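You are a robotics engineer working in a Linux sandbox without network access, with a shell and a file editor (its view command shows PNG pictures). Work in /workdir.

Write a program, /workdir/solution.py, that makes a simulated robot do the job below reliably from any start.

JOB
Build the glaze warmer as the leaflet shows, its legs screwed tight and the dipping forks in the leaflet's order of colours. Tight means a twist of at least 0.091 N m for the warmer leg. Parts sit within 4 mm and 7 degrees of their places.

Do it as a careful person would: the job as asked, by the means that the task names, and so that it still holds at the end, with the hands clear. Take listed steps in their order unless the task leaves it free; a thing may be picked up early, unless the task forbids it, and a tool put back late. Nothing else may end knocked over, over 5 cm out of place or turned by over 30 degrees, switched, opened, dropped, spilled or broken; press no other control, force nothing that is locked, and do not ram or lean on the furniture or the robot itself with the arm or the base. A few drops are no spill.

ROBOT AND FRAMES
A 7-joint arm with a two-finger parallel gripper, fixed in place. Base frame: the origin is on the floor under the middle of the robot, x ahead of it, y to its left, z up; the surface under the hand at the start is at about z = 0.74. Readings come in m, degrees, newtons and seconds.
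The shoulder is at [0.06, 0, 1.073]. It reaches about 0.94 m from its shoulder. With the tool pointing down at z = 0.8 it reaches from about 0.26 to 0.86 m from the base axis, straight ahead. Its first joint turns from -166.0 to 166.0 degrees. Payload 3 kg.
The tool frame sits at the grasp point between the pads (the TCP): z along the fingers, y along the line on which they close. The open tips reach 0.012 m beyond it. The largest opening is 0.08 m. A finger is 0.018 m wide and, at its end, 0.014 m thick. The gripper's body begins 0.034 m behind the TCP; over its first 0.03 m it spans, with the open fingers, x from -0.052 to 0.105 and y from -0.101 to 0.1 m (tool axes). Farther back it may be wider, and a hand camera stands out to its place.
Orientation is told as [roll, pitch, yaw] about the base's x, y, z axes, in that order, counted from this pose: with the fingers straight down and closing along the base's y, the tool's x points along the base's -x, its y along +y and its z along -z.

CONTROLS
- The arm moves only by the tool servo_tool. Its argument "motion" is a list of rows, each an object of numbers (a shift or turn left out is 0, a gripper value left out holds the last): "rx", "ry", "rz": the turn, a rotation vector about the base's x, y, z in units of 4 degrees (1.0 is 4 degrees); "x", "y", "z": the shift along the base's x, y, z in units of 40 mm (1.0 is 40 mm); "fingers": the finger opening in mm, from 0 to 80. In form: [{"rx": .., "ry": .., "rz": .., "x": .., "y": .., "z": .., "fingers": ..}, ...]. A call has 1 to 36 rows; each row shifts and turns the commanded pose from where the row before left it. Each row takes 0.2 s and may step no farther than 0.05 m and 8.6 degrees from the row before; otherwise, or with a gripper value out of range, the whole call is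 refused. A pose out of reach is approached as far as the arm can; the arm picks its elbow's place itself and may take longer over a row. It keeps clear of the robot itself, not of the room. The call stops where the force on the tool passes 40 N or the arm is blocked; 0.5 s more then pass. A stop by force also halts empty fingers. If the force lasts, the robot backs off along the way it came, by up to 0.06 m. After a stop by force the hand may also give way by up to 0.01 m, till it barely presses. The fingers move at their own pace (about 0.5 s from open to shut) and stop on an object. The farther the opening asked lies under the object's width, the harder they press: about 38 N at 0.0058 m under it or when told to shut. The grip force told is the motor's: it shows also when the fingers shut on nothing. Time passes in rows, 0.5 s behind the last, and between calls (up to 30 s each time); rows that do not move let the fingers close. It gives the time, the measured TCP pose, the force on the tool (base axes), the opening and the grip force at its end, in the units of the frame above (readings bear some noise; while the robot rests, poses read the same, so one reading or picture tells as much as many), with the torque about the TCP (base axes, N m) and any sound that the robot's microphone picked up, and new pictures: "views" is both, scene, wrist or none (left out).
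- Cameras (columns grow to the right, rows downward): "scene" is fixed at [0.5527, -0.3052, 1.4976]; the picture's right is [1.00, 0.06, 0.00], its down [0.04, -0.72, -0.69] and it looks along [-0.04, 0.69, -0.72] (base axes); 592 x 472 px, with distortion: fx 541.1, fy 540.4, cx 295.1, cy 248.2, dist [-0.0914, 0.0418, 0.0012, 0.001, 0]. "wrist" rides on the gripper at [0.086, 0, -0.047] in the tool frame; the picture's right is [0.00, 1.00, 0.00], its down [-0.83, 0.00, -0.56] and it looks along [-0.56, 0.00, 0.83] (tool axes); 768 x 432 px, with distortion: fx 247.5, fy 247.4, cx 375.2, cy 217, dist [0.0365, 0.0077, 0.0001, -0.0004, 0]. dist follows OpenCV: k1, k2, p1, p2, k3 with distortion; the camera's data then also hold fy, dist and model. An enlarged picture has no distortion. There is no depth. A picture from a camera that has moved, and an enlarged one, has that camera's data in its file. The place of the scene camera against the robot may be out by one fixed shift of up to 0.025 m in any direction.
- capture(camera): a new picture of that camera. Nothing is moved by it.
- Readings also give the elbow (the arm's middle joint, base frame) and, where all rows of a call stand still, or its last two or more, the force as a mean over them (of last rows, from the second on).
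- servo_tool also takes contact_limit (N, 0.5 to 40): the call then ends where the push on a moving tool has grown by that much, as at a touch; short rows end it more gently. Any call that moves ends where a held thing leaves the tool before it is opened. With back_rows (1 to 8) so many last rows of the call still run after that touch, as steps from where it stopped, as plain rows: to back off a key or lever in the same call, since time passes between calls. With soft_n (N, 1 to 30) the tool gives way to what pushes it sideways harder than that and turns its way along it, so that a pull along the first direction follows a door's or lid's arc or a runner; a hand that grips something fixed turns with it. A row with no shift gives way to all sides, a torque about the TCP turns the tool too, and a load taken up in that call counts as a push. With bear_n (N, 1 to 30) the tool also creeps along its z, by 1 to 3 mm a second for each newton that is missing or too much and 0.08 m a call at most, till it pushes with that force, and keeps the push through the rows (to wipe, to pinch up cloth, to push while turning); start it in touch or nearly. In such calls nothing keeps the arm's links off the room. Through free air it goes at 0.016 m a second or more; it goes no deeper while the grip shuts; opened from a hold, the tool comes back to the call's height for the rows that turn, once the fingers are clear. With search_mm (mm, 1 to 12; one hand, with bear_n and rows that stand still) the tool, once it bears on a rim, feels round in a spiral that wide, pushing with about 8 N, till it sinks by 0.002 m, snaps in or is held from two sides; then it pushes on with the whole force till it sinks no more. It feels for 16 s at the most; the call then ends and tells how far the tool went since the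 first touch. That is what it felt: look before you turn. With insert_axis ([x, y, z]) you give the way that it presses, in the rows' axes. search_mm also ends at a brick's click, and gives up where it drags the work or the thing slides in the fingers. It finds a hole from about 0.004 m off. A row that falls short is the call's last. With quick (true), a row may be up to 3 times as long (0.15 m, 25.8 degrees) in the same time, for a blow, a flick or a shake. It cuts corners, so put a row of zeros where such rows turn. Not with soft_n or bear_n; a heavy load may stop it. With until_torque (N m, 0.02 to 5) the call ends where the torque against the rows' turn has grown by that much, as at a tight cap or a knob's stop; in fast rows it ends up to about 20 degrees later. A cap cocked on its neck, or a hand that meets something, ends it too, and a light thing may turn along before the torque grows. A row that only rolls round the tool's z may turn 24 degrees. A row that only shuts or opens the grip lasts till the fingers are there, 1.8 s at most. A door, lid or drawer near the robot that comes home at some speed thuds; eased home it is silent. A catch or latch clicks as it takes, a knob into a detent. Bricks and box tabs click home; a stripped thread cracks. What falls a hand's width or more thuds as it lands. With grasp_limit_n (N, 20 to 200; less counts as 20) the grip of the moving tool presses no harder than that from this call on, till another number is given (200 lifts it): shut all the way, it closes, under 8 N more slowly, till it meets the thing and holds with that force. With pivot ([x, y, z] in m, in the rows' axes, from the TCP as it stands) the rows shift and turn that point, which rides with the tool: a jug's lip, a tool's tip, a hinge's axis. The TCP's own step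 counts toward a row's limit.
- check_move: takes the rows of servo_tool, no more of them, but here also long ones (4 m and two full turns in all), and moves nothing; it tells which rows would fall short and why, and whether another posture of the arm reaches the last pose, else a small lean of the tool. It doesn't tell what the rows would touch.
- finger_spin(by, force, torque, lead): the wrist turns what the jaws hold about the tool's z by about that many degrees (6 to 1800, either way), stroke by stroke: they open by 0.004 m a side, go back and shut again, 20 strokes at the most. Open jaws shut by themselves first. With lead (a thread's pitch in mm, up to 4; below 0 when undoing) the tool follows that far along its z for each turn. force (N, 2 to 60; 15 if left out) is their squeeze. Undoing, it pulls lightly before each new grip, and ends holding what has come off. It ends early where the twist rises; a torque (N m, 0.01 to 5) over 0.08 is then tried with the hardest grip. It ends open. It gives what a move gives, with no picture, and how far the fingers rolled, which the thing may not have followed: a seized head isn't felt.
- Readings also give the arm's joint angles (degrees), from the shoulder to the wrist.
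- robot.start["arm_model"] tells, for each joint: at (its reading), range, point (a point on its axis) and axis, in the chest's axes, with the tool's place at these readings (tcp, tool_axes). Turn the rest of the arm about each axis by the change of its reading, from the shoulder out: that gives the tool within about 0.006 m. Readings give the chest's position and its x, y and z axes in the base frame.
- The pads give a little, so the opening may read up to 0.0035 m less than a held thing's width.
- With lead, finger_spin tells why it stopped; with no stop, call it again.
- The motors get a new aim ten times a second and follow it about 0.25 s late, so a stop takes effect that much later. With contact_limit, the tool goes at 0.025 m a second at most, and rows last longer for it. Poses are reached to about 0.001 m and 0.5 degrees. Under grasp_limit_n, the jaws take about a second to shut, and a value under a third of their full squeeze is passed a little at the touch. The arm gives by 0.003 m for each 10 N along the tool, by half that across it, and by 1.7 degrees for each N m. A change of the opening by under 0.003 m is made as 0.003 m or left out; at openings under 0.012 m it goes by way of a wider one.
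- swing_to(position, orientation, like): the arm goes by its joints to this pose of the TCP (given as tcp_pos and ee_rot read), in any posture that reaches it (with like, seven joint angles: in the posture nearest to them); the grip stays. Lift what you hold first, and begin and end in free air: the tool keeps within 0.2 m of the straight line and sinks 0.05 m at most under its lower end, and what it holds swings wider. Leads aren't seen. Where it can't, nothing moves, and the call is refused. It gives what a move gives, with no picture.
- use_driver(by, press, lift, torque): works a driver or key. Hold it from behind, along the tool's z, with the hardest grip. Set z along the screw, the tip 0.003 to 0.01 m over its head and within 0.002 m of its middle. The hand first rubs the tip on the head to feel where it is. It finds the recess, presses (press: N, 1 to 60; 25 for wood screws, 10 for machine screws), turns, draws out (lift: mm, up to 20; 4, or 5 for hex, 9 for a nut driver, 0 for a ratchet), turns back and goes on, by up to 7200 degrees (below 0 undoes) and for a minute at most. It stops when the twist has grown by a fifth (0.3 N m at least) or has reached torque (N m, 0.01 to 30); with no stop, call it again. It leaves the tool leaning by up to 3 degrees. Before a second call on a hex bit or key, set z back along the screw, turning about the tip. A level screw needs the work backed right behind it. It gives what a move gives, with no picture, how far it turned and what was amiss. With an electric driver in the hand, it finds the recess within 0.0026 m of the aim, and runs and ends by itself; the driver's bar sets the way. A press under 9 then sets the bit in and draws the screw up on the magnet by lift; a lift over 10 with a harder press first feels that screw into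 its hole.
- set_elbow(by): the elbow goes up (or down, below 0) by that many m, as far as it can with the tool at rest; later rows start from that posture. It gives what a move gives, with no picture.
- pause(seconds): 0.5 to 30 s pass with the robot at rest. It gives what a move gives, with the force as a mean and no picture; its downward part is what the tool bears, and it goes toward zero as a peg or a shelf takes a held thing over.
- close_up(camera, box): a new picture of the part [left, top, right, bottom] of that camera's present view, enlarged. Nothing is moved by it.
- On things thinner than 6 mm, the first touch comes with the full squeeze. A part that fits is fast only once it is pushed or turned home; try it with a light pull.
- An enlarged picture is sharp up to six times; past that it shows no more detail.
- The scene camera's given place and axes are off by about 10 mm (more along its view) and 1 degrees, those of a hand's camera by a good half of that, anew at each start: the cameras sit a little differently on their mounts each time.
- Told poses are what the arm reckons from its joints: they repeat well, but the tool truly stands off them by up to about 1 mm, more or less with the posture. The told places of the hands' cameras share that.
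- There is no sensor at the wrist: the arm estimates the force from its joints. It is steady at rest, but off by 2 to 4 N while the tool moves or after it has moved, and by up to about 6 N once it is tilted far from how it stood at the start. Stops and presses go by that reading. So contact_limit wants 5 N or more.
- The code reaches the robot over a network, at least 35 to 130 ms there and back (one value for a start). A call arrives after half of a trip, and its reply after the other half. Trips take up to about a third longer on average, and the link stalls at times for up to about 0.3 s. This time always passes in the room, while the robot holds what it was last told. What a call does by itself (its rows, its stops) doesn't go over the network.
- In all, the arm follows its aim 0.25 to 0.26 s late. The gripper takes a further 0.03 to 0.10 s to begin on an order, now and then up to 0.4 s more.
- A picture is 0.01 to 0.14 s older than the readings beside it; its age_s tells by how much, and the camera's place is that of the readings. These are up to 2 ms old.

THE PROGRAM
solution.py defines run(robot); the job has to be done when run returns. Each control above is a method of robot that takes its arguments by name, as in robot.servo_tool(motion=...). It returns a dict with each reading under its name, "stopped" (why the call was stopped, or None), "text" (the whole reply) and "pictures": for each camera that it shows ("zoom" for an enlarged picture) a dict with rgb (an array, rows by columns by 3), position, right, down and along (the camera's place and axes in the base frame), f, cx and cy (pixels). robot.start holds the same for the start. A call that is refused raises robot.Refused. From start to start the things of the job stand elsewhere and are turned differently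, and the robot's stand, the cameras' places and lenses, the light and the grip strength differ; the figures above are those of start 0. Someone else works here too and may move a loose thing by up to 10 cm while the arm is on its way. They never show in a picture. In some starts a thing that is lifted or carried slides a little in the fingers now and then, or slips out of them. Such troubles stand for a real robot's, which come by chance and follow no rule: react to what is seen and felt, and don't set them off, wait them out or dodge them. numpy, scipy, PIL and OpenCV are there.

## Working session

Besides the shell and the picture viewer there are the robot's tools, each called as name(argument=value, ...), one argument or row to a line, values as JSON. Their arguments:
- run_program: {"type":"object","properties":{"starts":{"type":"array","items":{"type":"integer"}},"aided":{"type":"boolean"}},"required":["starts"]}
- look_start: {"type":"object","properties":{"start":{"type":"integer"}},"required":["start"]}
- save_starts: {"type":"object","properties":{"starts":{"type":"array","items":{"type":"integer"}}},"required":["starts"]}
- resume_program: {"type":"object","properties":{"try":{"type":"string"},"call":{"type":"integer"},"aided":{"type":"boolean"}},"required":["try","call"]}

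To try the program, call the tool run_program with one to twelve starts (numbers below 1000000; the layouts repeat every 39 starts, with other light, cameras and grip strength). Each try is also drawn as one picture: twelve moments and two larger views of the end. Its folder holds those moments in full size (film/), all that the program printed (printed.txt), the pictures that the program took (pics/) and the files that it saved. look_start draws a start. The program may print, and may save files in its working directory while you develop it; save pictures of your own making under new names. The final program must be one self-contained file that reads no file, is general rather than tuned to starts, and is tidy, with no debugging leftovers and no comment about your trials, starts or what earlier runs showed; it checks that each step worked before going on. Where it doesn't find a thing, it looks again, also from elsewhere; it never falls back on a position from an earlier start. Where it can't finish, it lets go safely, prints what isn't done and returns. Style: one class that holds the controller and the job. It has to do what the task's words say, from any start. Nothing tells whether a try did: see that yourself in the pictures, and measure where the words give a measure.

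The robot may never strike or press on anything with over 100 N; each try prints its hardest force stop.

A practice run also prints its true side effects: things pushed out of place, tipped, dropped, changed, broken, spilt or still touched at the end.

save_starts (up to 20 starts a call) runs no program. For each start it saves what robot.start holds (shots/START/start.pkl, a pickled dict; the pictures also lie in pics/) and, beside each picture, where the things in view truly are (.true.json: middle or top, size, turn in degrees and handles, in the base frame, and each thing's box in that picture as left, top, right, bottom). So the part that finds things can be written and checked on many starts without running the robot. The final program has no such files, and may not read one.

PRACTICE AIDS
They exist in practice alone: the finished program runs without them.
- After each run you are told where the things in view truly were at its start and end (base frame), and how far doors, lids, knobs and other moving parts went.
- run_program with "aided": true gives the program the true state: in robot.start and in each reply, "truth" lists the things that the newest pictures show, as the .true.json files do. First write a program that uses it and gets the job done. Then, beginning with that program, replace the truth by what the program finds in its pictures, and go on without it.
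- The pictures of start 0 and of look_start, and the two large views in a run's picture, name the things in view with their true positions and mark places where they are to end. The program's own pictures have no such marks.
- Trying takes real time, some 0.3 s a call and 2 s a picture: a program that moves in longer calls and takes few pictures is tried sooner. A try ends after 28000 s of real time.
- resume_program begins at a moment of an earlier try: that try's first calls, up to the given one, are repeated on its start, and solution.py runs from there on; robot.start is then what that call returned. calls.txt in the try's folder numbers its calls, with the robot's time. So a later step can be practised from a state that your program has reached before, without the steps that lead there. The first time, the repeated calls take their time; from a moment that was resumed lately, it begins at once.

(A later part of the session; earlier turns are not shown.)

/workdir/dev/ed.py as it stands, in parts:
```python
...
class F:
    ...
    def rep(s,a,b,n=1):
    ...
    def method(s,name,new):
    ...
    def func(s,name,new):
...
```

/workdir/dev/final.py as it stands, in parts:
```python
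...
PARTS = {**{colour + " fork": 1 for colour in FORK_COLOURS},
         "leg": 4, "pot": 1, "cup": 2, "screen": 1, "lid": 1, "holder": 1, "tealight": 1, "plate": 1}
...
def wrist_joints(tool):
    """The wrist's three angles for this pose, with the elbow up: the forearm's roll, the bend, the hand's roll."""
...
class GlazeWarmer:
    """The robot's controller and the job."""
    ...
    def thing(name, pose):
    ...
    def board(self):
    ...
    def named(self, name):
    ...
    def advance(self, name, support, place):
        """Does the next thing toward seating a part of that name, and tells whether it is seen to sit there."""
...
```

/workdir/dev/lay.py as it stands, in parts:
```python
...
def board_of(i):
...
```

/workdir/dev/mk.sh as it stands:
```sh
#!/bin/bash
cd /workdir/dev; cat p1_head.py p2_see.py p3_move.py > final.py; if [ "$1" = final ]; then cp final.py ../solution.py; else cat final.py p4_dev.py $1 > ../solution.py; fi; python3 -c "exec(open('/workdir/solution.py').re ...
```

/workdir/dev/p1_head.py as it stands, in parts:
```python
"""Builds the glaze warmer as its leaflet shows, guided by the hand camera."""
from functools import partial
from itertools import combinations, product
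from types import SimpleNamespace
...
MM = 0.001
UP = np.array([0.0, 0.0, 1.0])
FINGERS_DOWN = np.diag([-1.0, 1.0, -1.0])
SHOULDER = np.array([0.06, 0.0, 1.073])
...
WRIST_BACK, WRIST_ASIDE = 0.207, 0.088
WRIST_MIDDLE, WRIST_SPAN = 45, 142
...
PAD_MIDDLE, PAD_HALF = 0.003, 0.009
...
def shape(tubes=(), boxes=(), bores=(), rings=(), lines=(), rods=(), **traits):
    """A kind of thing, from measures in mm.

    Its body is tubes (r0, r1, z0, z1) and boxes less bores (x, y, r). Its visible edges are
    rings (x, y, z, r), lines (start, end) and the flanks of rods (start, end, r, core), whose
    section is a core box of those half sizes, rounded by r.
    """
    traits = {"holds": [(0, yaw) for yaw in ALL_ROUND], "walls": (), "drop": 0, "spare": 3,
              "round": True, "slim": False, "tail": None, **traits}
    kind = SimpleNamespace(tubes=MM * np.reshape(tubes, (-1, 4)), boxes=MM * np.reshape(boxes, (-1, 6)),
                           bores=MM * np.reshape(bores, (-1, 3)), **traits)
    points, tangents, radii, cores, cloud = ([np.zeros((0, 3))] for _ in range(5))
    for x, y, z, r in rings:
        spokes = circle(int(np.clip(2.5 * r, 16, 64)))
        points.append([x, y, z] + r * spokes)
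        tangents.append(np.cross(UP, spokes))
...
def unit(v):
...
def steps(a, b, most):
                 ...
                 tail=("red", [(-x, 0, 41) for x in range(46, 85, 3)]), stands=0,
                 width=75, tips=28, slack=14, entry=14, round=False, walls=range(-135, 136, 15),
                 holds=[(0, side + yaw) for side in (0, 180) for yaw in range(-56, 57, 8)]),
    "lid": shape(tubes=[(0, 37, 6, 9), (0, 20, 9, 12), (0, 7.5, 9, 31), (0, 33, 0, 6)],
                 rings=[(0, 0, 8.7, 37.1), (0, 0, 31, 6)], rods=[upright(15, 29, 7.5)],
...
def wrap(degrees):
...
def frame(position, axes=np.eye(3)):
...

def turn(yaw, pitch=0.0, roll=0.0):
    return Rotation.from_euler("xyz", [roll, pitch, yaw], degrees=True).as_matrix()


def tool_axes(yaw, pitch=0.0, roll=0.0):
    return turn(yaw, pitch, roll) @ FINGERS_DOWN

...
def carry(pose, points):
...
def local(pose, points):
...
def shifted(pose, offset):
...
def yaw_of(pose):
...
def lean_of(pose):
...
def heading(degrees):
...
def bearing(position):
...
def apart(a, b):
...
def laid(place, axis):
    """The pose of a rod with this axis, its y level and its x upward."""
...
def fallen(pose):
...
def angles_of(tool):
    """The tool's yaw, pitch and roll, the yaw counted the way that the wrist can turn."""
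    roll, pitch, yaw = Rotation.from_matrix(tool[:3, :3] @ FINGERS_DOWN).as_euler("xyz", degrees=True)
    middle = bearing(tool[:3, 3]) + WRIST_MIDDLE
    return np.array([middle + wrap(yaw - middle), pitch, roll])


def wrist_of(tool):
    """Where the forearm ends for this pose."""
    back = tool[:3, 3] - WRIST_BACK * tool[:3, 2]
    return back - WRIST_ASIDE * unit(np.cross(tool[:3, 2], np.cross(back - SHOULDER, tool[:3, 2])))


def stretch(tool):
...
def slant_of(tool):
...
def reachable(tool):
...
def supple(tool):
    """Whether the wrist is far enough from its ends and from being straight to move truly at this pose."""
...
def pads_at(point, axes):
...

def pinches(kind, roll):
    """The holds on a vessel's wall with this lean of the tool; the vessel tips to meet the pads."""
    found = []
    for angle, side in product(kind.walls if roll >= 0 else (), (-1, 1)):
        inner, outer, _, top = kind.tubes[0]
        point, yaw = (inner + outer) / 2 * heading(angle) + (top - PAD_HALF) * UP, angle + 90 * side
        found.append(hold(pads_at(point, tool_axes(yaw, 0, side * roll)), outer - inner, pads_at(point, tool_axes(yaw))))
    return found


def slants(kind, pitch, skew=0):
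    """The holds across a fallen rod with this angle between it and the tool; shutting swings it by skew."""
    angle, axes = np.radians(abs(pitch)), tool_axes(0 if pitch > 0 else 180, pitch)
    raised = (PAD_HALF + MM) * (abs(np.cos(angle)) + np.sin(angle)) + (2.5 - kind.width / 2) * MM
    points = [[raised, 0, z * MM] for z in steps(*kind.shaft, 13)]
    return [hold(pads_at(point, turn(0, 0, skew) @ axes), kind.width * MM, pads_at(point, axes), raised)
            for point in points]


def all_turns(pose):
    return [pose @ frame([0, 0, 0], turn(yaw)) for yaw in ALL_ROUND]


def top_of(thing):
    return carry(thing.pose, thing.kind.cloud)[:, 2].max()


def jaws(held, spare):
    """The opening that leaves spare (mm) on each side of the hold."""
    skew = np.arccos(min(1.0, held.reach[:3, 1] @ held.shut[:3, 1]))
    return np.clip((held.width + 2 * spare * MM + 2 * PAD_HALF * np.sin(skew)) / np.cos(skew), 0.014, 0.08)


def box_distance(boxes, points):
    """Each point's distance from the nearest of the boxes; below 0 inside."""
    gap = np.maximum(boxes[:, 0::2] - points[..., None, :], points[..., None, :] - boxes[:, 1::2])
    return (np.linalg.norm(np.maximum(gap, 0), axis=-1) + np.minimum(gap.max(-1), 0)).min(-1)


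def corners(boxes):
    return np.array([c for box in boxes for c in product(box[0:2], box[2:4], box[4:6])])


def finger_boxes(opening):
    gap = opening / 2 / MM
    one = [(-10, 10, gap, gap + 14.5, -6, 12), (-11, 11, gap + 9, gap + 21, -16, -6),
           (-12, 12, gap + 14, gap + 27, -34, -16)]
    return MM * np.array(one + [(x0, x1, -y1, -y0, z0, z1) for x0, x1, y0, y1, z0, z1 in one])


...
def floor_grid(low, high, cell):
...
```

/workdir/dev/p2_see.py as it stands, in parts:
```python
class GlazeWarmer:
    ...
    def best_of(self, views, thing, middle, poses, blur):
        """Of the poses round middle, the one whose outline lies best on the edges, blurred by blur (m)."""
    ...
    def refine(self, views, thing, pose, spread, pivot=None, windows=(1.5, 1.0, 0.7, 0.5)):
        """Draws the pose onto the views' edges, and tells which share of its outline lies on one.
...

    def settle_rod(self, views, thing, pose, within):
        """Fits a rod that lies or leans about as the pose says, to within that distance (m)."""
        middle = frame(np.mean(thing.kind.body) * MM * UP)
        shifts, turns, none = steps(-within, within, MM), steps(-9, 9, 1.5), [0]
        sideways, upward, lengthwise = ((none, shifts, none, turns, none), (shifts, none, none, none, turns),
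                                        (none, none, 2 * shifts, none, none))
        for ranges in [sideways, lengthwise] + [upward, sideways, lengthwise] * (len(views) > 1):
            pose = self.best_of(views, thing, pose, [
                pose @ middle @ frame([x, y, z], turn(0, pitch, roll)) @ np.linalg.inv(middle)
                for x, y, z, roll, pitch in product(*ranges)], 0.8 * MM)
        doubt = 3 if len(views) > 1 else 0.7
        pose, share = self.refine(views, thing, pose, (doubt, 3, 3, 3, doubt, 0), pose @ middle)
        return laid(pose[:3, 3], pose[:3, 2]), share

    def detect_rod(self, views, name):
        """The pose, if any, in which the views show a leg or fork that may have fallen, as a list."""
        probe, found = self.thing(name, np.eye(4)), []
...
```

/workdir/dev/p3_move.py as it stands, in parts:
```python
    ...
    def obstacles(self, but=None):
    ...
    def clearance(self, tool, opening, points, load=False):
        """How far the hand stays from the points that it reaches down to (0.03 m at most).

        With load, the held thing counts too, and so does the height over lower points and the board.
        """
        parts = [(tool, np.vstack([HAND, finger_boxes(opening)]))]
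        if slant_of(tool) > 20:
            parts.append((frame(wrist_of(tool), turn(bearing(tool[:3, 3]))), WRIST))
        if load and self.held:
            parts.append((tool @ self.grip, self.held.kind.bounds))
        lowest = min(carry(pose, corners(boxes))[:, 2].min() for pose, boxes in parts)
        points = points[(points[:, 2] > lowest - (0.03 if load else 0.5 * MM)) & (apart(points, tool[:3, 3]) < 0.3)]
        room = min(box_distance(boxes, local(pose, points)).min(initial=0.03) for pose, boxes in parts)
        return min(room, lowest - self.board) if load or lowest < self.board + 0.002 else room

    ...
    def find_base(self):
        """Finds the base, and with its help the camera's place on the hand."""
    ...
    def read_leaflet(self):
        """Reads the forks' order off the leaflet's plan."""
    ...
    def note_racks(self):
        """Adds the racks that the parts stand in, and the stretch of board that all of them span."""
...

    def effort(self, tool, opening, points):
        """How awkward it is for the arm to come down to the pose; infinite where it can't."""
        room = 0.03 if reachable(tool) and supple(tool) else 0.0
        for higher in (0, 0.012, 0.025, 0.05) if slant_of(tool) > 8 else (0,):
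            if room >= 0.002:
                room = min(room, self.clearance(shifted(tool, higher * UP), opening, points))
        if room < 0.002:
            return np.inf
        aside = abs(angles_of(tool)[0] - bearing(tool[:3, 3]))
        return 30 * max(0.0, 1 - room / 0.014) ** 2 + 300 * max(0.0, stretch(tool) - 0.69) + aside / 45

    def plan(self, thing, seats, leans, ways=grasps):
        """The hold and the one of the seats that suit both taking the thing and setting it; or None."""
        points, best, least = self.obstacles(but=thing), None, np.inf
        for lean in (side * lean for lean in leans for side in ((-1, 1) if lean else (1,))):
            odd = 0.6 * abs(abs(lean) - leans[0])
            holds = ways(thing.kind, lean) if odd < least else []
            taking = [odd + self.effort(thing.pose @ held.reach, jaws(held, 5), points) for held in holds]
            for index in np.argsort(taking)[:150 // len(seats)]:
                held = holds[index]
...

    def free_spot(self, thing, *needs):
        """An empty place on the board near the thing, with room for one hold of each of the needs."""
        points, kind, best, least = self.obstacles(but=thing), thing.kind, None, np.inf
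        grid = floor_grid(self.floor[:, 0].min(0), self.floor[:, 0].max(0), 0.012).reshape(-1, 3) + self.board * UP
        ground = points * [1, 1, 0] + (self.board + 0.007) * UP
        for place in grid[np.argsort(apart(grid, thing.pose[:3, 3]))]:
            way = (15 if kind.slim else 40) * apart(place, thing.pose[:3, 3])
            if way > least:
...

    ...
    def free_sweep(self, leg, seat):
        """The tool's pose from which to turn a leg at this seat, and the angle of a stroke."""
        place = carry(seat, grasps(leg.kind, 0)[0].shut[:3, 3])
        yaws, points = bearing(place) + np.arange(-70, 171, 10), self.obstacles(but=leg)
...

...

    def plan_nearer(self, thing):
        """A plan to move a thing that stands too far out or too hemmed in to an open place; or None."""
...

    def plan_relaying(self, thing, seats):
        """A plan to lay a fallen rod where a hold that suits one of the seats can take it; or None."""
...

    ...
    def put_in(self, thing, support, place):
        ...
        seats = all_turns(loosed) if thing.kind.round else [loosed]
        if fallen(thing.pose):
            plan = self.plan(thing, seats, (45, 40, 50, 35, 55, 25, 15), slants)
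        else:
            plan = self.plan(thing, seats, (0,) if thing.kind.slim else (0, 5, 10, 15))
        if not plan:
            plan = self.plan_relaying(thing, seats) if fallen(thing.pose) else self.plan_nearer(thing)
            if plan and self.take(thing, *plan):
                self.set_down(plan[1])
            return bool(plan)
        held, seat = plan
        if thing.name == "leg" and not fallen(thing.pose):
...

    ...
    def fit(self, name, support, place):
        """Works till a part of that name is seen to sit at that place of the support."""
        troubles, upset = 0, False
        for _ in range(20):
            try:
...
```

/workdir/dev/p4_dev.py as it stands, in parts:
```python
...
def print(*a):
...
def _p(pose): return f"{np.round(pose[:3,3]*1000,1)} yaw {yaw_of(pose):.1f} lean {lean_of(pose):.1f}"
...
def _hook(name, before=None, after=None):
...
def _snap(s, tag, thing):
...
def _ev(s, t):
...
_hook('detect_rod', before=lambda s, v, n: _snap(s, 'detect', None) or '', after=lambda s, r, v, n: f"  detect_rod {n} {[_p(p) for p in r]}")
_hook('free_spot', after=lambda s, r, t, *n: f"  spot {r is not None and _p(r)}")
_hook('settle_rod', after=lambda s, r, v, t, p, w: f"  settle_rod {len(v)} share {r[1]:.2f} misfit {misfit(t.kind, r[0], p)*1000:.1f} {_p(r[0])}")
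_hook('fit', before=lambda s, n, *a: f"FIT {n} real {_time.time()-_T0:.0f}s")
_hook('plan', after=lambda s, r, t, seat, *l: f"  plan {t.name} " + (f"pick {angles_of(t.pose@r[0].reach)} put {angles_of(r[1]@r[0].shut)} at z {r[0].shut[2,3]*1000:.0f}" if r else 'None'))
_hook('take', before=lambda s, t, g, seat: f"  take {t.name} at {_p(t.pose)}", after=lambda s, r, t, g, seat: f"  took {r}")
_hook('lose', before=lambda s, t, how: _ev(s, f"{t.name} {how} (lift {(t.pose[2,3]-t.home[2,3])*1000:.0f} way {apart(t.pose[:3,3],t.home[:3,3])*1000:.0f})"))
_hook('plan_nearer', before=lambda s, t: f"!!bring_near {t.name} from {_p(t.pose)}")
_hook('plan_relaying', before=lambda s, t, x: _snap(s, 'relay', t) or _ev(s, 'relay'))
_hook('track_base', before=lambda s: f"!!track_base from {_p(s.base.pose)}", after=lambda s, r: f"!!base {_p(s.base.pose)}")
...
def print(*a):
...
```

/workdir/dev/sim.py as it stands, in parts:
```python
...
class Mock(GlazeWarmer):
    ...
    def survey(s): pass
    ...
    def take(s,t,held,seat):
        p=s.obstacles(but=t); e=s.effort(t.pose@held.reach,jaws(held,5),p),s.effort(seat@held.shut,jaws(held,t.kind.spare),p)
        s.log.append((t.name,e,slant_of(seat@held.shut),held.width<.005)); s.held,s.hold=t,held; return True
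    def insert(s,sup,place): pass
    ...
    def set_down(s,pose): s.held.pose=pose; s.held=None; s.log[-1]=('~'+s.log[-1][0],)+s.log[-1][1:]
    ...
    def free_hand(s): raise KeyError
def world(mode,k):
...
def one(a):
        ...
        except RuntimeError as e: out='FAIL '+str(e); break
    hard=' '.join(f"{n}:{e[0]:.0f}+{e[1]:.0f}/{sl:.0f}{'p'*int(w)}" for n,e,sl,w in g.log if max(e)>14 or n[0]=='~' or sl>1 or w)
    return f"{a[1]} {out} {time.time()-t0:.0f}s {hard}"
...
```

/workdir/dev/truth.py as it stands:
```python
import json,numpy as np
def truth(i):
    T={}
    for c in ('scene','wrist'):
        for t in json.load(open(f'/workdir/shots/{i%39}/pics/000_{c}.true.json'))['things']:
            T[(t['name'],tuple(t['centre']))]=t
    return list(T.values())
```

```bash
cd /workdir/dev; mkdir -p bak5; cp p?_*.py bak5/; cat > e1.py <<'E'
from ed import F
with F('p1_head.py') as f:
    f.func('turn','''
def turn(yaw, pitch=0.0, roll=0.0):
    (cy, cp, cr), (sy, sp, sr) = (wave(np.radians([yaw, pitch, roll])) for wave in (np.cos, np.sin))
    return np.array([[cy * cp, cy * sp * sr - sy * cr, cy * sp * cr + sy * sr],
                     [sy * cp, sy * sp * sr + cy * cr, sy * sp * cr - cy * sr], [-sp, cp * sr, cp * cr]])
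''')
    f.rep('''    roll, pitch, yaw = Rotation.from_matrix(tool[:3, :3] @ FINGERS_DOWN).as_euler("xyz", degrees=True)
    middle = bearing(tool[:3, 3]) + WRIST_MIDDLE
    return np.array([middle + wrap(yaw - middle), pitch, roll])''','''    axes, middle = tool[:3, :3] @ FINGERS_DOWN, bearing(tool[:3, 3]) + WRIST_MIDDLE
    pitch, roll = np.degrees([-np.arcsin(axes[2, 0]), np.arctan2(axes[2, 1], axes[2, 2])])
    return np.array([middle + wrap(yaw_of(axes) - middle), pitch, roll])''')
    f.rep('''    return back - WRIST_ASIDE * unit(np.cross(tool[:3, 2], np.cross(back - SHOULDER, tool[:3, 2])))''',
          '''    return back - WRIST_ASIDE * unit(tool[:3, :2] @ ((back - SHOULDER) @ tool[:3, :2]))''')
    f.func('hold','''
def hold(reach, width, odd, shut=None, raised=0.0):
    """A way to hold a thing: the tool's pose in its frame before and after the fingers shut.

    odd tells how much speaks against it. The fingers go down by raised more, as far as there is room.
    """
    return SimpleNamespace(reach=reach, shut=reach if shut is None else shut, width=width, odd=odd, raised=raised)
''')
    f.func('grasps','''
def grasps(kind, pitch=0, shallow=False):
    """The holds across the thing with this lean of the tool."""
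    lean, odd = np.radians(abs(pitch)), 12 * (abs(pitch) > 15) + 18 * shallow
    height = (kind.tips + 0.7 * kind.slack * shallow) * MM + PAD_HALF * (np.cos(lean) + np.sin(lean))
    return [hold(pads_at([0, y * MM, height], tool_axes(yaw, pitch)), kind.width * MM, odd) for y, yaw in kind.holds]
''')
    f.func('pinches','''
def pinches(kind, roll):
    """The holds on a vessel's wall with this lean of the tool; the vessel tips to meet the pads."""
    found = []
    for angle, side in product(kind.walls, (-1, 1)):
        inner, outer, _, top = kind.tubes[0]
        point, yaw = (inner + outer) / 2 * heading(angle) + (top - PAD_HALF) * UP, angle + 90 * side
        reach, shut = pads_at(point, tool_axes(yaw, 0, side * roll)), pads_at(point, tool_axes(yaw))
        found.append(hold(reach, outer - inner, 15, shut))
    return found
''')
    f.func('slants','''
def slants(kind, pitch, skew=0):
    """The holds across a fallen rod with this angle between it and the tool; shutting swings it by skew."""
    angle, axes = np.radians(abs(pitch)), tool_axes(0 if pitch > 0 else 180, pitch)
    raised = (PAD_HALF + MM) * (abs(np.cos(angle)) + np.sin(angle)) + (2.5 - kind.width / 2) * MM
    points = [[raised, 0, z * MM] for z in steps(*kind.shaft, 13)]
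    return [hold(pads_at(point, turn(0, 0, skew) @ axes), kind.width * MM, abs(skew) / 2, pads_at(point, axes), raised)
            for point in points]


def seating_holds(kind, lying):
    """The holds in which a part can be seated, in families of equal lean."""
    if lying:
        return [slants(kind, side * pitch) for pitch in (45, 40, 50, 35, 55, 25, 15) for side in (-1, 1)]
    if kind.slim:
        return [grasps(kind)]
    return [grasps(kind, pitch, shallow) for shallow in (False, True) for pitch in sorted(range(-30, 31, 5), key=abs)]


def moving_holds(kind, lying):
    """The holds in which a part can be taken to another place on the board."""
    if lying:
        families = [slants(kind, side * pitch, skew) for pitch in range(45, 136, 15) for side in (-1, 1)
                    for skew in range(-45, 46, 15)]
    else:
        families = seating_holds(kind, lying) + [pinches(kind, roll) for roll in range(0, 31, 5)]
    return sum(families, [])


def resting(kind, place, yaw):
    """The pose of a part at rest with its middle over that place of the board; rods lie."""
    if kind.slim:
        return laid(place, heading(yaw)) @ frame(MM * np.array([kind.width / 2, 0, -np.mean(kind.body)]))
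    return frame(place, turn(yaw))
''')
    f.func('corners','''
def corners(boxes):
    return boxes[:, list(product((0, 1), (2, 3), (4, 5)))].reshape(-1, 3)


def gap_to(boxes, points):
    """The least distance between the boxes and the points, 0.03 m at most."""
    near = np.all((points > boxes[:, 0::2].min(0) - 0.03) & (points < boxes[:, 1::2].max(0) + 0.03), axis=1)
    return box_distance(boxes, points[near]).min(initial=0.03)
''')
    f.rep('from functools import partial\n','')
with F('p3_move.py') as f:
    f.rep('''        points = points[(points[:, 2] > lowest - (0.03 if load else 0.5 * MM)) & (apart(points, tool[:3, 3]) < 0.3)]
        room = min(box_distance(boxes, local(pose, points)).min(initial=0.03) for pose, boxes in parts)''',
'''        points = points[points[:, 2] > lowest - (0.03 if load else 0.5 * MM)]
        room = min(gap_to(boxes, local(pose, points)) for pose, boxes in parts)''')
    f.method('effort','''
    def effort(self, tool, opening, points):
        """How awkward it is for the arm to come down to the pose; infinite where it can't."""
        room, slant = 0.03 if reachable(tool) and supple(tool) else 0.0, slant_of(tool)
        for higher in (0, 0.012, 0.025, 0.05) if slant > 8 else (0,):
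            if room >= 0.002:
                room = min(room, self.clearance(shifted(tool, higher * UP), opening, points))
        if room < 0.002:
            return np.inf
        aside = abs(angles_of(tool)[0] - bearing(tool[:3, 3]))
        return (30 * max(0.0, 1 - room / 0.014) ** 2 + 300 * max(0.0, stretch(tool) - 0.69)
                + aside / 45 + slant * (0.3 + slant / 200))

    def taking(self, pose, held, points):
        return held.odd + self.effort(pose @ held.reach, jaws(held, 5), points)

    def setting(self, kind, pose, held, points):
        return self.effort(pose @ held.shut, jaws(held, kind.spare), points)
''')
    f.method('plan','''
    def plan(self, thing, seats):
        """The hold and the one of the seats that suit both taking the thing and setting it, with the effort."""
        points, best, least = self.obstacles(but=thing), None, np.inf
        for holds in seating_holds(thing.kind, fallen(thing.pose)):
            efforts = [self.taking(thing.pose, held, points) if held.odd < least else np.inf for held in holds]
            for index in np.argsort(efforts)[:1 if thing.kind.round and not fallen(thing.pose) else None]:
                for seat in seats if efforts[index] < least else ():
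                    total = efforts[index] + self.setting(thing.kind, seat, holds[index], points)
                    if total < least:
                        best, least = (holds[index], seat), total
        return best, least
''')
    f.method('free_spot','''
    def plan_detour(self, thing, seats, most):
        """A hold, and an empty place from which the thing is easier to seat; each step takes less effort than most."""
        def easiest(rated, count):
            bound = min(min(effort for effort, _ in rated) + 12, most)
            rated = [(effort, held) for effort, held in rated if effort < bound]
            return rated[::len(rated) // count + 1]

        kind, points, lying = thing.kind, self.obstacles(but=thing), fallen(thing.pose)
        first = easiest([(self.taking(thing.pose, held, points), held) for held in moving_holds(kind, lying)], 10)
        then = []
        for holds in seating_holds(kind, kind.slim):
            alike = kind.round and not kind.slim
            efforts = [min(self.setting(kind, seat, held, points) for seat in seats) for held in holds[:1 if alike else None]]
            then += [(effort + held.odd, held) for effort, held in zip(cycle(efforts), holds)]
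        then = easiest(then, 12)
        grid = floor_grid(self.floor[:, 0].min(0), self.floor[:, 0].max(0), 0.018).reshape(-1, 3) + self.board * UP
        ground, best, least = points * [1, 1, 0] + (self.board + 0.007) * UP, None, np.inf
        for place in filter(self.on_board, grid[np.argsort(apart(grid, thing.pose[:3, 3]))] if first and then else ()):
            way = 30 * apart(place, thing.pose[:3, 3])
            for pose in (resting(kind, place, yaw) for yaw in range(0, 360, 30)):
                room = gap_to(kind.bounds, local(pose, ground))
                cost = way + 400 * (0.03 - room)
                if room < 0.01 or cost + min(e for e, _ in first) + min(e for e, _ in then) > least:
                    continue
                second = min(effort - held.odd + self.taking(pose, held, points) for effort, held in then)
                for effort, held in first if second < most else ():
                    if cost + second + effort < least:
                        effort += self.setting(kind, pose, held, points)
                        if effort < most and cost + second + effort < least:
                            best, least = (held, pose), cost + second + effort
        return best
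''')
    f.method('plan_nearer','')
    f.method('plan_relaying','')
    f.rep('''        if fallen(thing.pose):
            plan = self.plan(thing, seats, (45, 40, 50, 35, 55, 25, 15), slants)
        else:
            plan = self.plan(thing, seats, (0,) if thing.kind.slim else (0, 5, 10, 15))
        if not plan:
            plan = self.plan_relaying(thing, seats) if fallen(thing.pose) else self.plan_nearer(thing)
            if plan and self.take(thing, *plan):
                self.set_down(plan[1])
            return bool(plan)
''','''        plan, effort = self.plan(thing, seats)
        movable = fallen(thing.pose) or not thing.kind.slim
        detour = effort > 35 and movable and self.plan_detour(thing, seats, effort - 12)
        if detour and self.take(thing, *detour):
            self.set_down(detour[1])
        if detour or not plan:
            return bool(detour)
''')
    f.rep('grasps(leg.kind, 0)[0]','grasps(leg.kind)[0]')
with F('p1_head.py') as f: f.rep('import combinations, product','import combinations, cycle, product')
with F('p4_dev.py') as f:
    f.rep('''_hook('free_spot', after=lambda s, r, t, *n: f"  spot {r is not None and _p(r)}")\n''','')
    f.rep('''_hook('plan', after=lambda s, r, t, seat, *l: f"  plan {t.name} " + (f"pick {angles_of(t.pose@r[0].reach)} put {angles_of(r[1]@r[0].shut)} at z {r[0].shut[2,3]*1000:.0f}" if r else 'None'))''',
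'''def _pl(t, r): return f"pick {angles_of(t.pose@r[0].reach)} put {angles_of(r[1]@r[0].shut)} at z {r[0].shut[2,3]*1000:.0f} odd {r[0].odd} w {r[0].width*1000:.0f}" if r else 'None'
_hook('plan', after=lambda s, r, t, seat: f"  plan {t.name} {r[1]:.0f} " + _pl(t, r[0]))''')
    f.rep('''_hook('plan_nearer', before=lambda s, t: f"!!bring_near {t.name} from {_p(t.pose)}")
_hook('plan_relaying', before=lambda s, t, x: _snap(s, 'relay', t) or _ev(s, 'relay'))''',
'''_hook('plan_detour', before=lambda s, t, x, m: _snap(s, 'relay', t) or '', after=lambda s, r, t, x, m: (_ev(s, f"detour {t.name}") if r else ' no detour') + f" from {_p(t.pose)} to {r and _p(r[1])} " + _pl(t, r))''')
with F('sim.py') as f:
    f.rep("e=s.effort(t.pose@held.reach,jaws(held,5),p),s.effort(seat@held.shut,jaws(held,t.kind.spare),p)","e=s.taking(t.pose,held,p),s.setting(t.kind,seat,held,p)")
    f.rep("slant_of(seat@held.shut),held.width<.005)","slant_of(t.pose@held.reach),'p' if held.width<.005 else 's' if held.odd in (18,30) else '')")
    f.rep("{'p'*int(w)}","{w}"); f.rep("max(e)>14 or n[0]=='~' or sl>1 or w","max(e)>19 or n[0]=='~' or sl>11 or w")
E
python3 e1.py && ./mk.sh && time OMP_NUM_THREADS=1 python3 sim.py true 0 39
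```

```text
1618 ../solution.py
0 ok 6s 
1 ok 6s 
2 ok 5s 
3 ok 5s pot:8+6/15
4 ok 6s 
5 ok 18s ~cup:28+1/20p cup:2+24/5
6 ok 4s pot:9+8/15
7 ok 7s 
8 ok 5s 
9 ok 44s ~tealight:46+12/25 ~pot:27+0/25p
10 ok 5s 
11 ok 14s ~pot:29+0/25p
12 ok 5s screen:10+21/10 pot:11+6/15
13 ok 5s pot:9+7/15
14 ok 6s 
15 ok 5s 
16 ok 6s 
17 ok 5s 
18 ok 5s 
19 ok 5s 
20 ok 5s 
21 ok 39s ~cup:22+4/10 ~pot:25+0/20p
22 ok 4s pot:8+7/15
23 ok 5s pot:26+9/20
24 ok 6s 
25 ok 6s 
26 ok 6s 
27 ok 23s ~tealight:19+6/15 ~pot:25+0/20p
28 ok 5s 
29 ok 13s ~pot:27+0/20p
30 ok 18s ~cup:29+1/20p
31 ok 5s 
32 ok 11s ~pot:22+0/10p
33 ok 11s screen:8+21/10 ~pot:22+0/15p
34 ok 5s 
35 ok 5s 
36 ok 13s ~pot:25+0/20p
37 ok 14s ~pot:32+0/20p
38 ok 12s ~pot:28+0/25p
real	3m12.508s
user	6m8.604s
sys	0m0.439s
```

```bash
cd /workdir/dev; (time OMP_NUM_THREADS=1 python3 sim.py cross 100 178) > /tmp/cross.txt 2>&1; grep -c ok /tmp/cross.txt; grep -v 'ok [0-9]*s $' /tmp/cross.txt | grep -v 'ok [0-9]*s pot:[0-9]*+[0-9]*/15$' | cut -c1-150
```

```text
75
107 ok 16s ~pot:28+0/20p
109 ok 25s ~cup:20+7/15
115 ok 13s ~pot:29+0/25p
116 ok 12s ~pot:26+0/20p
120 ok 6s screen:7+21/10
121 ok 18s cup:24+9/10 ~pot:25+0/20p
122 ok 6s cup:3+23/5
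124 ok 15s cup:7+19/5 ~pot:25+0/20p
126 ok 48s ~tealight:47+13/25 plate:20+2/0 ~pot:27+0/25p
127 ok 15s ~screen:11+6/15
129 ok 12s ~pot:25+0/15p
132 ok 14s ~pot:37+0/30p
135 FAIL the pot can't be reached 20s ~tealight:10+4/10
138 ok 14s ~pot:24+0/15p
142 ok 14s ~pot:30+0/25p
147 ok 15s ~cup:27+1/20p
148 ok 19s ~cup:19+7/15
160 ok 5s cup:12+11/15 pot:12+6/15
161 ok 6s cup:3+24/5
162 FAIL the pot can't be reached 5s 
165 FAIL the pot can't be reached 4s cup:8+22/5
168 ok 4s pot:26+9/20
169 ok 5s holder:13+19/5 pot:11+6/15
170 ok 12s cup:14+17/15 ~pot:26+0/20p
174 ok 12s ~pot:28+0/25p
176 ok 37s ~cup:25+0/15p ~cup:14+2/0 ~pot:28+1/25p
177 ok 24s ~cup:23+0/10p

real	5m36.198s
user	10m53.320s
sys	0m0.788s
```

```bash
cd /workdir/dev; cat > f6.py <<'E'
from sim import *
for k in (135,162,165):
    g,rng=world('cross',k)
    for name,sup,place in g.steps():
        if name=='pot': break
        while not g.advance(name,g.named(sup)[0],place): pass
    t=g.named('pot')[0]; pts=g.obstacles(but=t); B=board_of(k)
    print(k,'pot',t.pose[:3,3],yaw_of(t.pose),'bearing',bearing(t.pose[:3,3]),apart(t.pose[:3,3],SHOULDER),'leaf',local(g.named('leaflet')[0].pose,t.pose[:3,3]))
    for ways,leans in ((pinches,(20,25,30,35,40)),):
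        for lean in leans:
            for h in sorted(ways(t.kind,lean),key=lambda h:stretch(t.pose@h.reach))[:2]:
                tool=t.pose@h.reach
                rooms=[g.clearance(shifted(tool,z*UP),jaws(h,5),pts)*1000 for z in (0,.012,.025,.05)]
                print(ways.__name__,lean,f"aside {angles_of(tool)[0]-bearing(tool[:3,3]):.0f} stretch {stretch(tool):.3f} reach {reachable(tool)} supple {supple(tool)} {wrist_joints(tool).round()} room {np.round(rooms)}")
E
python3 f6.py 2>&1 | cut -c1-150 | head -90
```

```text
135 pot [0.99 0.21 0.75] -66.31550600349918 bearing 12.698281844793925 0.9504963138302263 leaf [ 0.42 -0.06  0.12]
pinches 20 aside 86 stretch 0.769 reach False supple True [ -2.  49. -85.] room [30. 30. 30. 30.]
pinches 20 aside -94 stretch 0.769 reach False supple True [-2. 49. 95.] room [30. 30. 30. 30.]
pinches 25 aside 86 stretch 0.758 reach False supple True [ -3.  43. -84.] room [25. 30. 30. 30.]
pinches 25 aside -94 stretch 0.758 reach False supple True [-3. 43. 96.] room [25. 30. 30. 30.]
pinches 30 aside 86 stretch 0.748 reach False supple True [ -4.  37. -83.] room [10. 22. 30. 30.]
pinches 30 aside -94 stretch 0.748 reach False supple True [-4. 37. 97.] room [10. 22. 30. 30.]
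pinches 35 aside 86 stretch 0.740 reach False supple True [ -5.  31. -82.] room [-7.  5. 18. 30.]
pinches 35 aside -94 stretch 0.740 reach False supple False [-5. 31. 98.] room [-7.  5. 18. 30.]
pinches 40 aside 86 stretch 0.735 reach False supple True [ -7.  24. -81.] room [-24. -12.   1.  26.]
pinches 40 aside -94 stretch 0.735 reach False supple False [-7. 24. 99.] room [-24. -12.   1.  26.]
162 pot [0.95 0.21 0.75] 25.400183012092707 bearing 13.608079651524411 0.9115059688598116 leaf [ 0.51 -0.02  0.05]
pinches 20 aside 55 stretch 0.747 reach False supple True [-14.  54. -47.] room [30. 30. 30. 30.]
pinches 20 aside -125 stretch 0.747 reach False supple True [-14.  54. 133.] room [30. 30. 30. 30.]
pinches 25 aside 55 stretch 0.737 reach False supple True [-19.  50. -43.] room [30. 30. 30. 30.]
pinches 25 aside -125 stretch 0.737 reach False supple False [-19.  50. 137.] room [30. 30. 30. 30.]
pinches 30 aside 55 stretch 0.729 reach False supple True [-25.  46. -39.] room [23. 30. 30. 30.]
pinches 30 aside -125 stretch 0.729 reach False supple False [-25.  46. 141.] room [23. 30. 30. 30.]
pinches 35 aside 55 stretch 0.722 reach False supple True [-31.  42. -34.] room [11. 22. 30. 30.]
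pinches 35 aside -125 stretch 0.722 reach False supple False [-31.  42. 146.] room [11. 22. 30. 30.]
pinches 40 aside 55 stretch 0.716 reach False supple True [-39.  37. -28.] room [-2. 10. 23. 30.]
pinches 40 aside -125 stretch 0.716 reach False supple False [-39.  37. 152.] room [-2. 10. 23. 30.]
165 pot [0.92 0.3  0.75] 38.46435548535042 bearing 19.150283410710212 0.9119518784727001 leaf [ 0.23 -0.01  0.03]
pinches 20 aside 63 stretch 0.741 reach False supple True [-12.  52. -56.] room [30. 30. 30. 30.]
pinches 20 aside -117 stretch 0.741 reach False supple True [-12.  52. 124.] room [30. 30. 30. 30.]
pinches 25 aside 63 stretch 0.730 reach False supple True [-16.  47. -53.] room [30. 30. 30. 30.]
pinches 25 aside -117 stretch 0.730 reach False supple False [-16.  47. 127.] room [30. 30. 30. 30.]
pinches 30 aside 63 stretch 0.721 reach False supple True [-21.  42. -49.] room [18. 30. 30. 30.]
pinches 30 aside -117 stretch 0.721 reach False supple False [-21.  42. 131.] room [18. 30. 30. 30.]
pinches 35 aside 63 stretch 0.714 reach True supple True [-29.  33. -42.] room [ 5. 16. 29. 30.]
pinches 35 aside -117 stretch 0.714 reach False supple False [-29.  33. 138.] room [ 5. 16. 29. 30.]
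pinches 40 aside 63 stretch 0.708 reach True supple True [-38.  28. -34.] room [-9.  3. 16. 30.]
pinches 40 aside -117 stretch 0.708 reach False supple False [-38.  28. 146.] room [-9.  3. 16. 30.]
```

```bash
cd /workdir/dev; python3 -c "
from truth import truth
print([t for t in truth(5) if 'pot' in t['name']])"; grep -n 'fallen(' p?_*.py | cut -c1-170; ls ../runs | grep 025; for r in ../runs/025_*; do grep EVENTS $r/log.txt | cut -c1-700; done
```

```text
[{'name': 'glaze pot', 'centre': [0.77, 0.434, 0.775], 'size': [0.126, 0.075, 0.05], 'yaw': 132.0, 'tilt': 0, 'foot_top_z': [0.75, 0.8], 'box': [420, 298, 476, 344]}, {'name': 'glaze pot lid', 'centre': [0.578, 0.537, 0.765], 'size': [0.074, 0.074, 0.031], 'yaw': 98.0, 'tilt': 0, 'foot_top_z': [0.75, 0.781], 'box': [498, 227, 547, 262]}]
p1_head.py:240:def fallen(pose):
p2_see.py:324:                found.append((share + filled / 2, pose if fallen(pose) else frame(pose[:3, 3])))
p3_move.py:252:        for holds in seating_holds(thing.kind, fallen(thing.pose)):
p3_move.py:254:            for index in np.argsort(efforts)[:1 if thing.kind.round and not fallen(thing.pose) else None]:
p3_move.py:268:        kind, points, lying = thing.kind, self.obstacles(but=thing), fallen(thing.pose)
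p3_move.py:300:        pose, share = (self.settle_rod if fallen(thing.pose) else self.settle)([view], thing, thing.pose, 0.008)
p3_move.py:413:        if fallen(pose):
p3_move.py:491:        movable = fallen(thing.pose) or not thing.kind.slim
p3_move.py:498:        if thing.name == "leg" and not fallen(thing.pose):
p3_move.py:520:                       key=lambda thing: (not fallen(thing.pose), apart(thing.pose[:3, 3], self.middle)))
025_start1
025_start41
025_start43
025_start47
025_start50
025_start52
EVENTS #34 leg DROP (lift 23 way 210) | #61 search leg | #92 leg DROP (lift 23 way 99) | #102 relay | #132 leg slid [-1.  0.  2.] [ 0. -3. -0.] sh0.94 lift 27 way 311 | #139 search leg | #151 search leg | #163 search leg | #175 search leg | > leg did not go into its seat. | #212 search leg | #224 search leg | #236 search leg | #248 search leg | > leg did not go into its seat. | #287 search leg | #290 leg slid [ 3. -0. -4.] [ 0.  5. -0.] sh0.94 lift 30 way 336 | #292 leg slid [ 2.  0. -2.] [0. 3. 0.] sh0.92 lift 31 way 337 | #296 leg slid [-3.  0.  3.] [-0. -4.  0.] sh0.87 lift 31 way 336 | #299 search leg | #302 leg slid [-2.  0.  2.] [-0. -3. -0.] sh0.96 lift 39 way 333 | #311 search leg | 
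EVENTS #36 leg DROP (lift 23 way 68) | #46 relay | #80 search leg | #111 leg DROP (lift 22 way 75) | #121 relay | #187 leg DROP (lift 28 way 211) | #197 relay | #201 leg could not be reached for something in the way (lift 0 way 0) | #220 relay | #281 leg DROP (lift 23 way 179) | #291 relay | #489 blue fork DROP (lift 91 way 269) | #503 blue fork is not where it was (lift 0 way 0) | #519 blue fork is not where it was (lift 0 way 0) | #534 blue fork is not where it was (lift 0 way 0) | #546 blue fork is not where it was (lift 0 way 0) | #560 blue fork is not where it was (lift 0 way 0) | #572 blue fork is not where it was (lift 0 way 0)
EVENTS #34 leg DROP (lift 22 way 182) | #44 relay | #72 search leg | #103 leg DROP (lift 22 way 98) | #113 relay | #142 search leg | #173 leg DROP (lift 27 way 148) | #183 relay | #187 leg could not be reached for something in the way (lift 0 way 0) | #206 relay | #210 leg could not be reached for something in the way (lift 0 way 0) | Trying again, as not found: holder. | Stopped, as not found: holder. Not done: leg, leg, holder, tealight, screen, plate, cup, cup, pot, lid, blue fork, green fork, yellow fork, pink fork.
EVENTS #34 leg DROP (lift 22 way 68) | #44 relay | #110 leg DROP (lift 22 way 161) | #134 search leg | #139 search leg | #144 search leg | #149 search leg | > leg did not go into its seat. | #182 search leg | > leg did not come tight. | Stopped, as the leg did not come tight. Not done: leg, leg, leg, holder, tealight, screen, plate, cup, cup, pot, lid, blue fork, green fork, yellow fork, pink fork.
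EVENTS #35 leg DROP (lift 24 way 69) | #54 leg slid [-2. -0.  2.] [ 1. -4. -0.] sh0.96 lift 57 way 1 | #62 search leg | > leg did not come tight. | Stopped, as the leg did not come tight. Not done: leg, leg, leg, leg, holder, tealight, screen, plate, cup, cup, pot, lid, blue fork, green fork, yellow fork, pink fork.
EVENTS #35 leg DROP (lift 22 way 68) | #96 leg DROP (lift 22 way 134) | #151 leg DROP (lift 22 way 184) | #161 relay | #192 search leg | #223 leg DROP (lift 22 way 167) | #233 relay | #432 blue fork DROP (lift 90 way 90) | #442 relay | > blue fork can't be reached. | #447 relay | > blue fork can't be reached. | #451 relay | > blue fork can't be reached. | #455 relay | > blue fork can't be reached. | #459 relay | > blue fork can't be reached. | #463 relay | Stopped, as the blue fork can't be reached. Not done: blue fork, green fork, yellow fork, pink fork.
```

```bash
cd /workdir/dev; cat > e2.py <<'E'
from ed import F
with F('p1_head.py') as f:
    f.func('fallen','''
def fallen(kind, pose):
    """Whether this is a rod that lies or leans."""
    return kind.slim and lean_of(pose) > 5
''')
    f.rep('''        found.append(hold(reach, outer - inner, 15, shut))
''','''        found.append(hold(reach, outer - inner, 15, shut))
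    for (point, width), yaw, side in product(kind.handles, (0, 180), (-1, 1)):
        found.append(hold(pads_at(MM * np.array(point), tool_axes(yaw, side * roll)), width * MM, 25))
''')
    f.rep('''"""The holds on a vessel's wall with this lean of the tool; the vessel tips to meet the pads."""''','''"""The holds on a vessel's handle or wall with this lean of the tool; a wall tips to meet the pads."""''')
    f.rep('"walls": (), ','"walls": (), "handles": (), ')
    f.rep('''walls=range(-135, 136, 15),
''','''walls=range(-135, 136, 15),
                 handles=[((-x, 0, 39), 12.8) for x in (58, 74)],
''')
with F('p2_see.py') as f:
    f.rep('pose if fallen(pose) else','pose if fallen(probe.kind, pose) else')
    f.method('settle_rod','''
    def settle_rod(self, views, thing, pose, within):
        """Fits a rod that lies or leans about as the pose says, to within that distance (m)."""
        shifts, turns, none = steps(-within, within, MM), steps(-9, 9, 1.5), [0]
        sideways, upward, lengthwise = ((none, shifts, none, turns, none), (none, none, shifts, none, turns),
                                        (2 * shifts, none, none, none, none))
        for ranges in [sideways, lengthwise] + [upward, sideways, lengthwise] * (len(views) > 1):
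            middle = frame(carry(pose, np.mean(thing.kind.body) * MM * UP), turn(yaw_of(pose @ AXIS_AHEAD)))
            swing = Rotation.from_rotvec(pose[:3, 0] @ middle[:3, :3])
            pose = self.best_of(views, thing, pose, [
                middle @ frame([x, y, z], (swing ** np.radians(aside)).as_matrix() @ turn(0, pitch)) @ np.linalg.inv(middle) @ pose
                for x, y, z, aside, pitch in product(*ranges)], 0.8 * MM)
        doubt = 3 if len(views) > 1 else 0.7
        pose, share = self.refine(views, thing, pose, (3, 3, doubt, doubt, doubt, 3), middle)
        return laid(pose[:3, 3], pose[:3, 2]), share
''')
E
grep -n "rods=\[upright(16, 48" p1_head.py; grep -h "finger_spin\|pot" /dev/null
```

```text
157:                 rods=[upright(16, 48, 36.9), ((-83, 0, 38), (-43, 0, 38), 2.5, (0, 3.9, 3.4))],
```

```bash
cd /workdir/dev; python3 - <<'E'
s=open('e2.py').read()
s=s[:s.index("    f.method('settle_rod'")]
s+='''    f.rep("""        middle = frame(np.mean(thing.kind.body) * MM * UP)
""","""        middle = frame(np.mean(thing.kind.body) * MM * UP, turn(0, 0 if len(views) > 1 else lean_of(pose) - 90))
""")
    f.rep("(doubt, 3, 3, 3, doubt, 0)","(doubt, 3, 3, 3, doubt, doubt)")
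    f.rep('"""Fits a rod that lies or leans about as the pose says, to within that distance (m)."""','"""Fits a rod that lies or leans within that distance (m) of the pose; one view leaves its height as it is."""')
with F('p3_move.py') as f:
    f.rep('fallen(thing.pose)','fallen(thing.kind, thing.pose)',0)
    f.rep('if fallen(pose):','if fallen(thing.kind, pose):')
    f.rep("""        points, best, least = self.obstacles(but=thing), None, np.inf
        for holds in seating_holds(thing.kind, fallen(thing.kind, thing.pose)):""","""        points, lying, best, least = self.obstacles(but=thing), fallen(thing.kind, thing.pose), None, np.inf
        for holds in seating_holds(thing.kind, lying):""")
    f.rep("thing.kind.round and not fallen(thing.kind, thing.pose) else","thing.kind.round and not lying else")
'''
open('e2.py','w').write(s)
E
python3 e2.py; cat > x6.py <<'E'

_DROP = lambda t: 'fork' in t.name
def _build(self):
    try:
        self.find_base(); self.read_leaflet(); self.survey(); self.note_racks()
        for name, support, place in self.steps():
            try: self.fit(name, self.named(support)[0], place)
            except RuntimeError as e:
                print('Stopped', name, e)
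                if 'fork' not in name: break
                PARTS[name] = 0; self.free_hand()
    except RuntimeError as e: print('Stopped', e)
    self.free_hand()
GlazeWarmer.build = _build
E
sed -i 's/range(1000)//' x6.py; sed -i 's/    for _ in range(20):/    for _ in range(20):/' p3_move.py; ./mk.sh "x4.py x6.py"; OMP_NUM_THREADS=1 python3 sim.py cross 162,165,135,132
```

```text
1652 ../solution.py
162 ok 20s ~pot:37+6/15
165 ok 20s cup:8+22/5 ~pot:38+12/15
135 FAIL the pot can't be reached 12s ~tealight:10+4/10
132 ok 10s ~pot:37+0/30p
```

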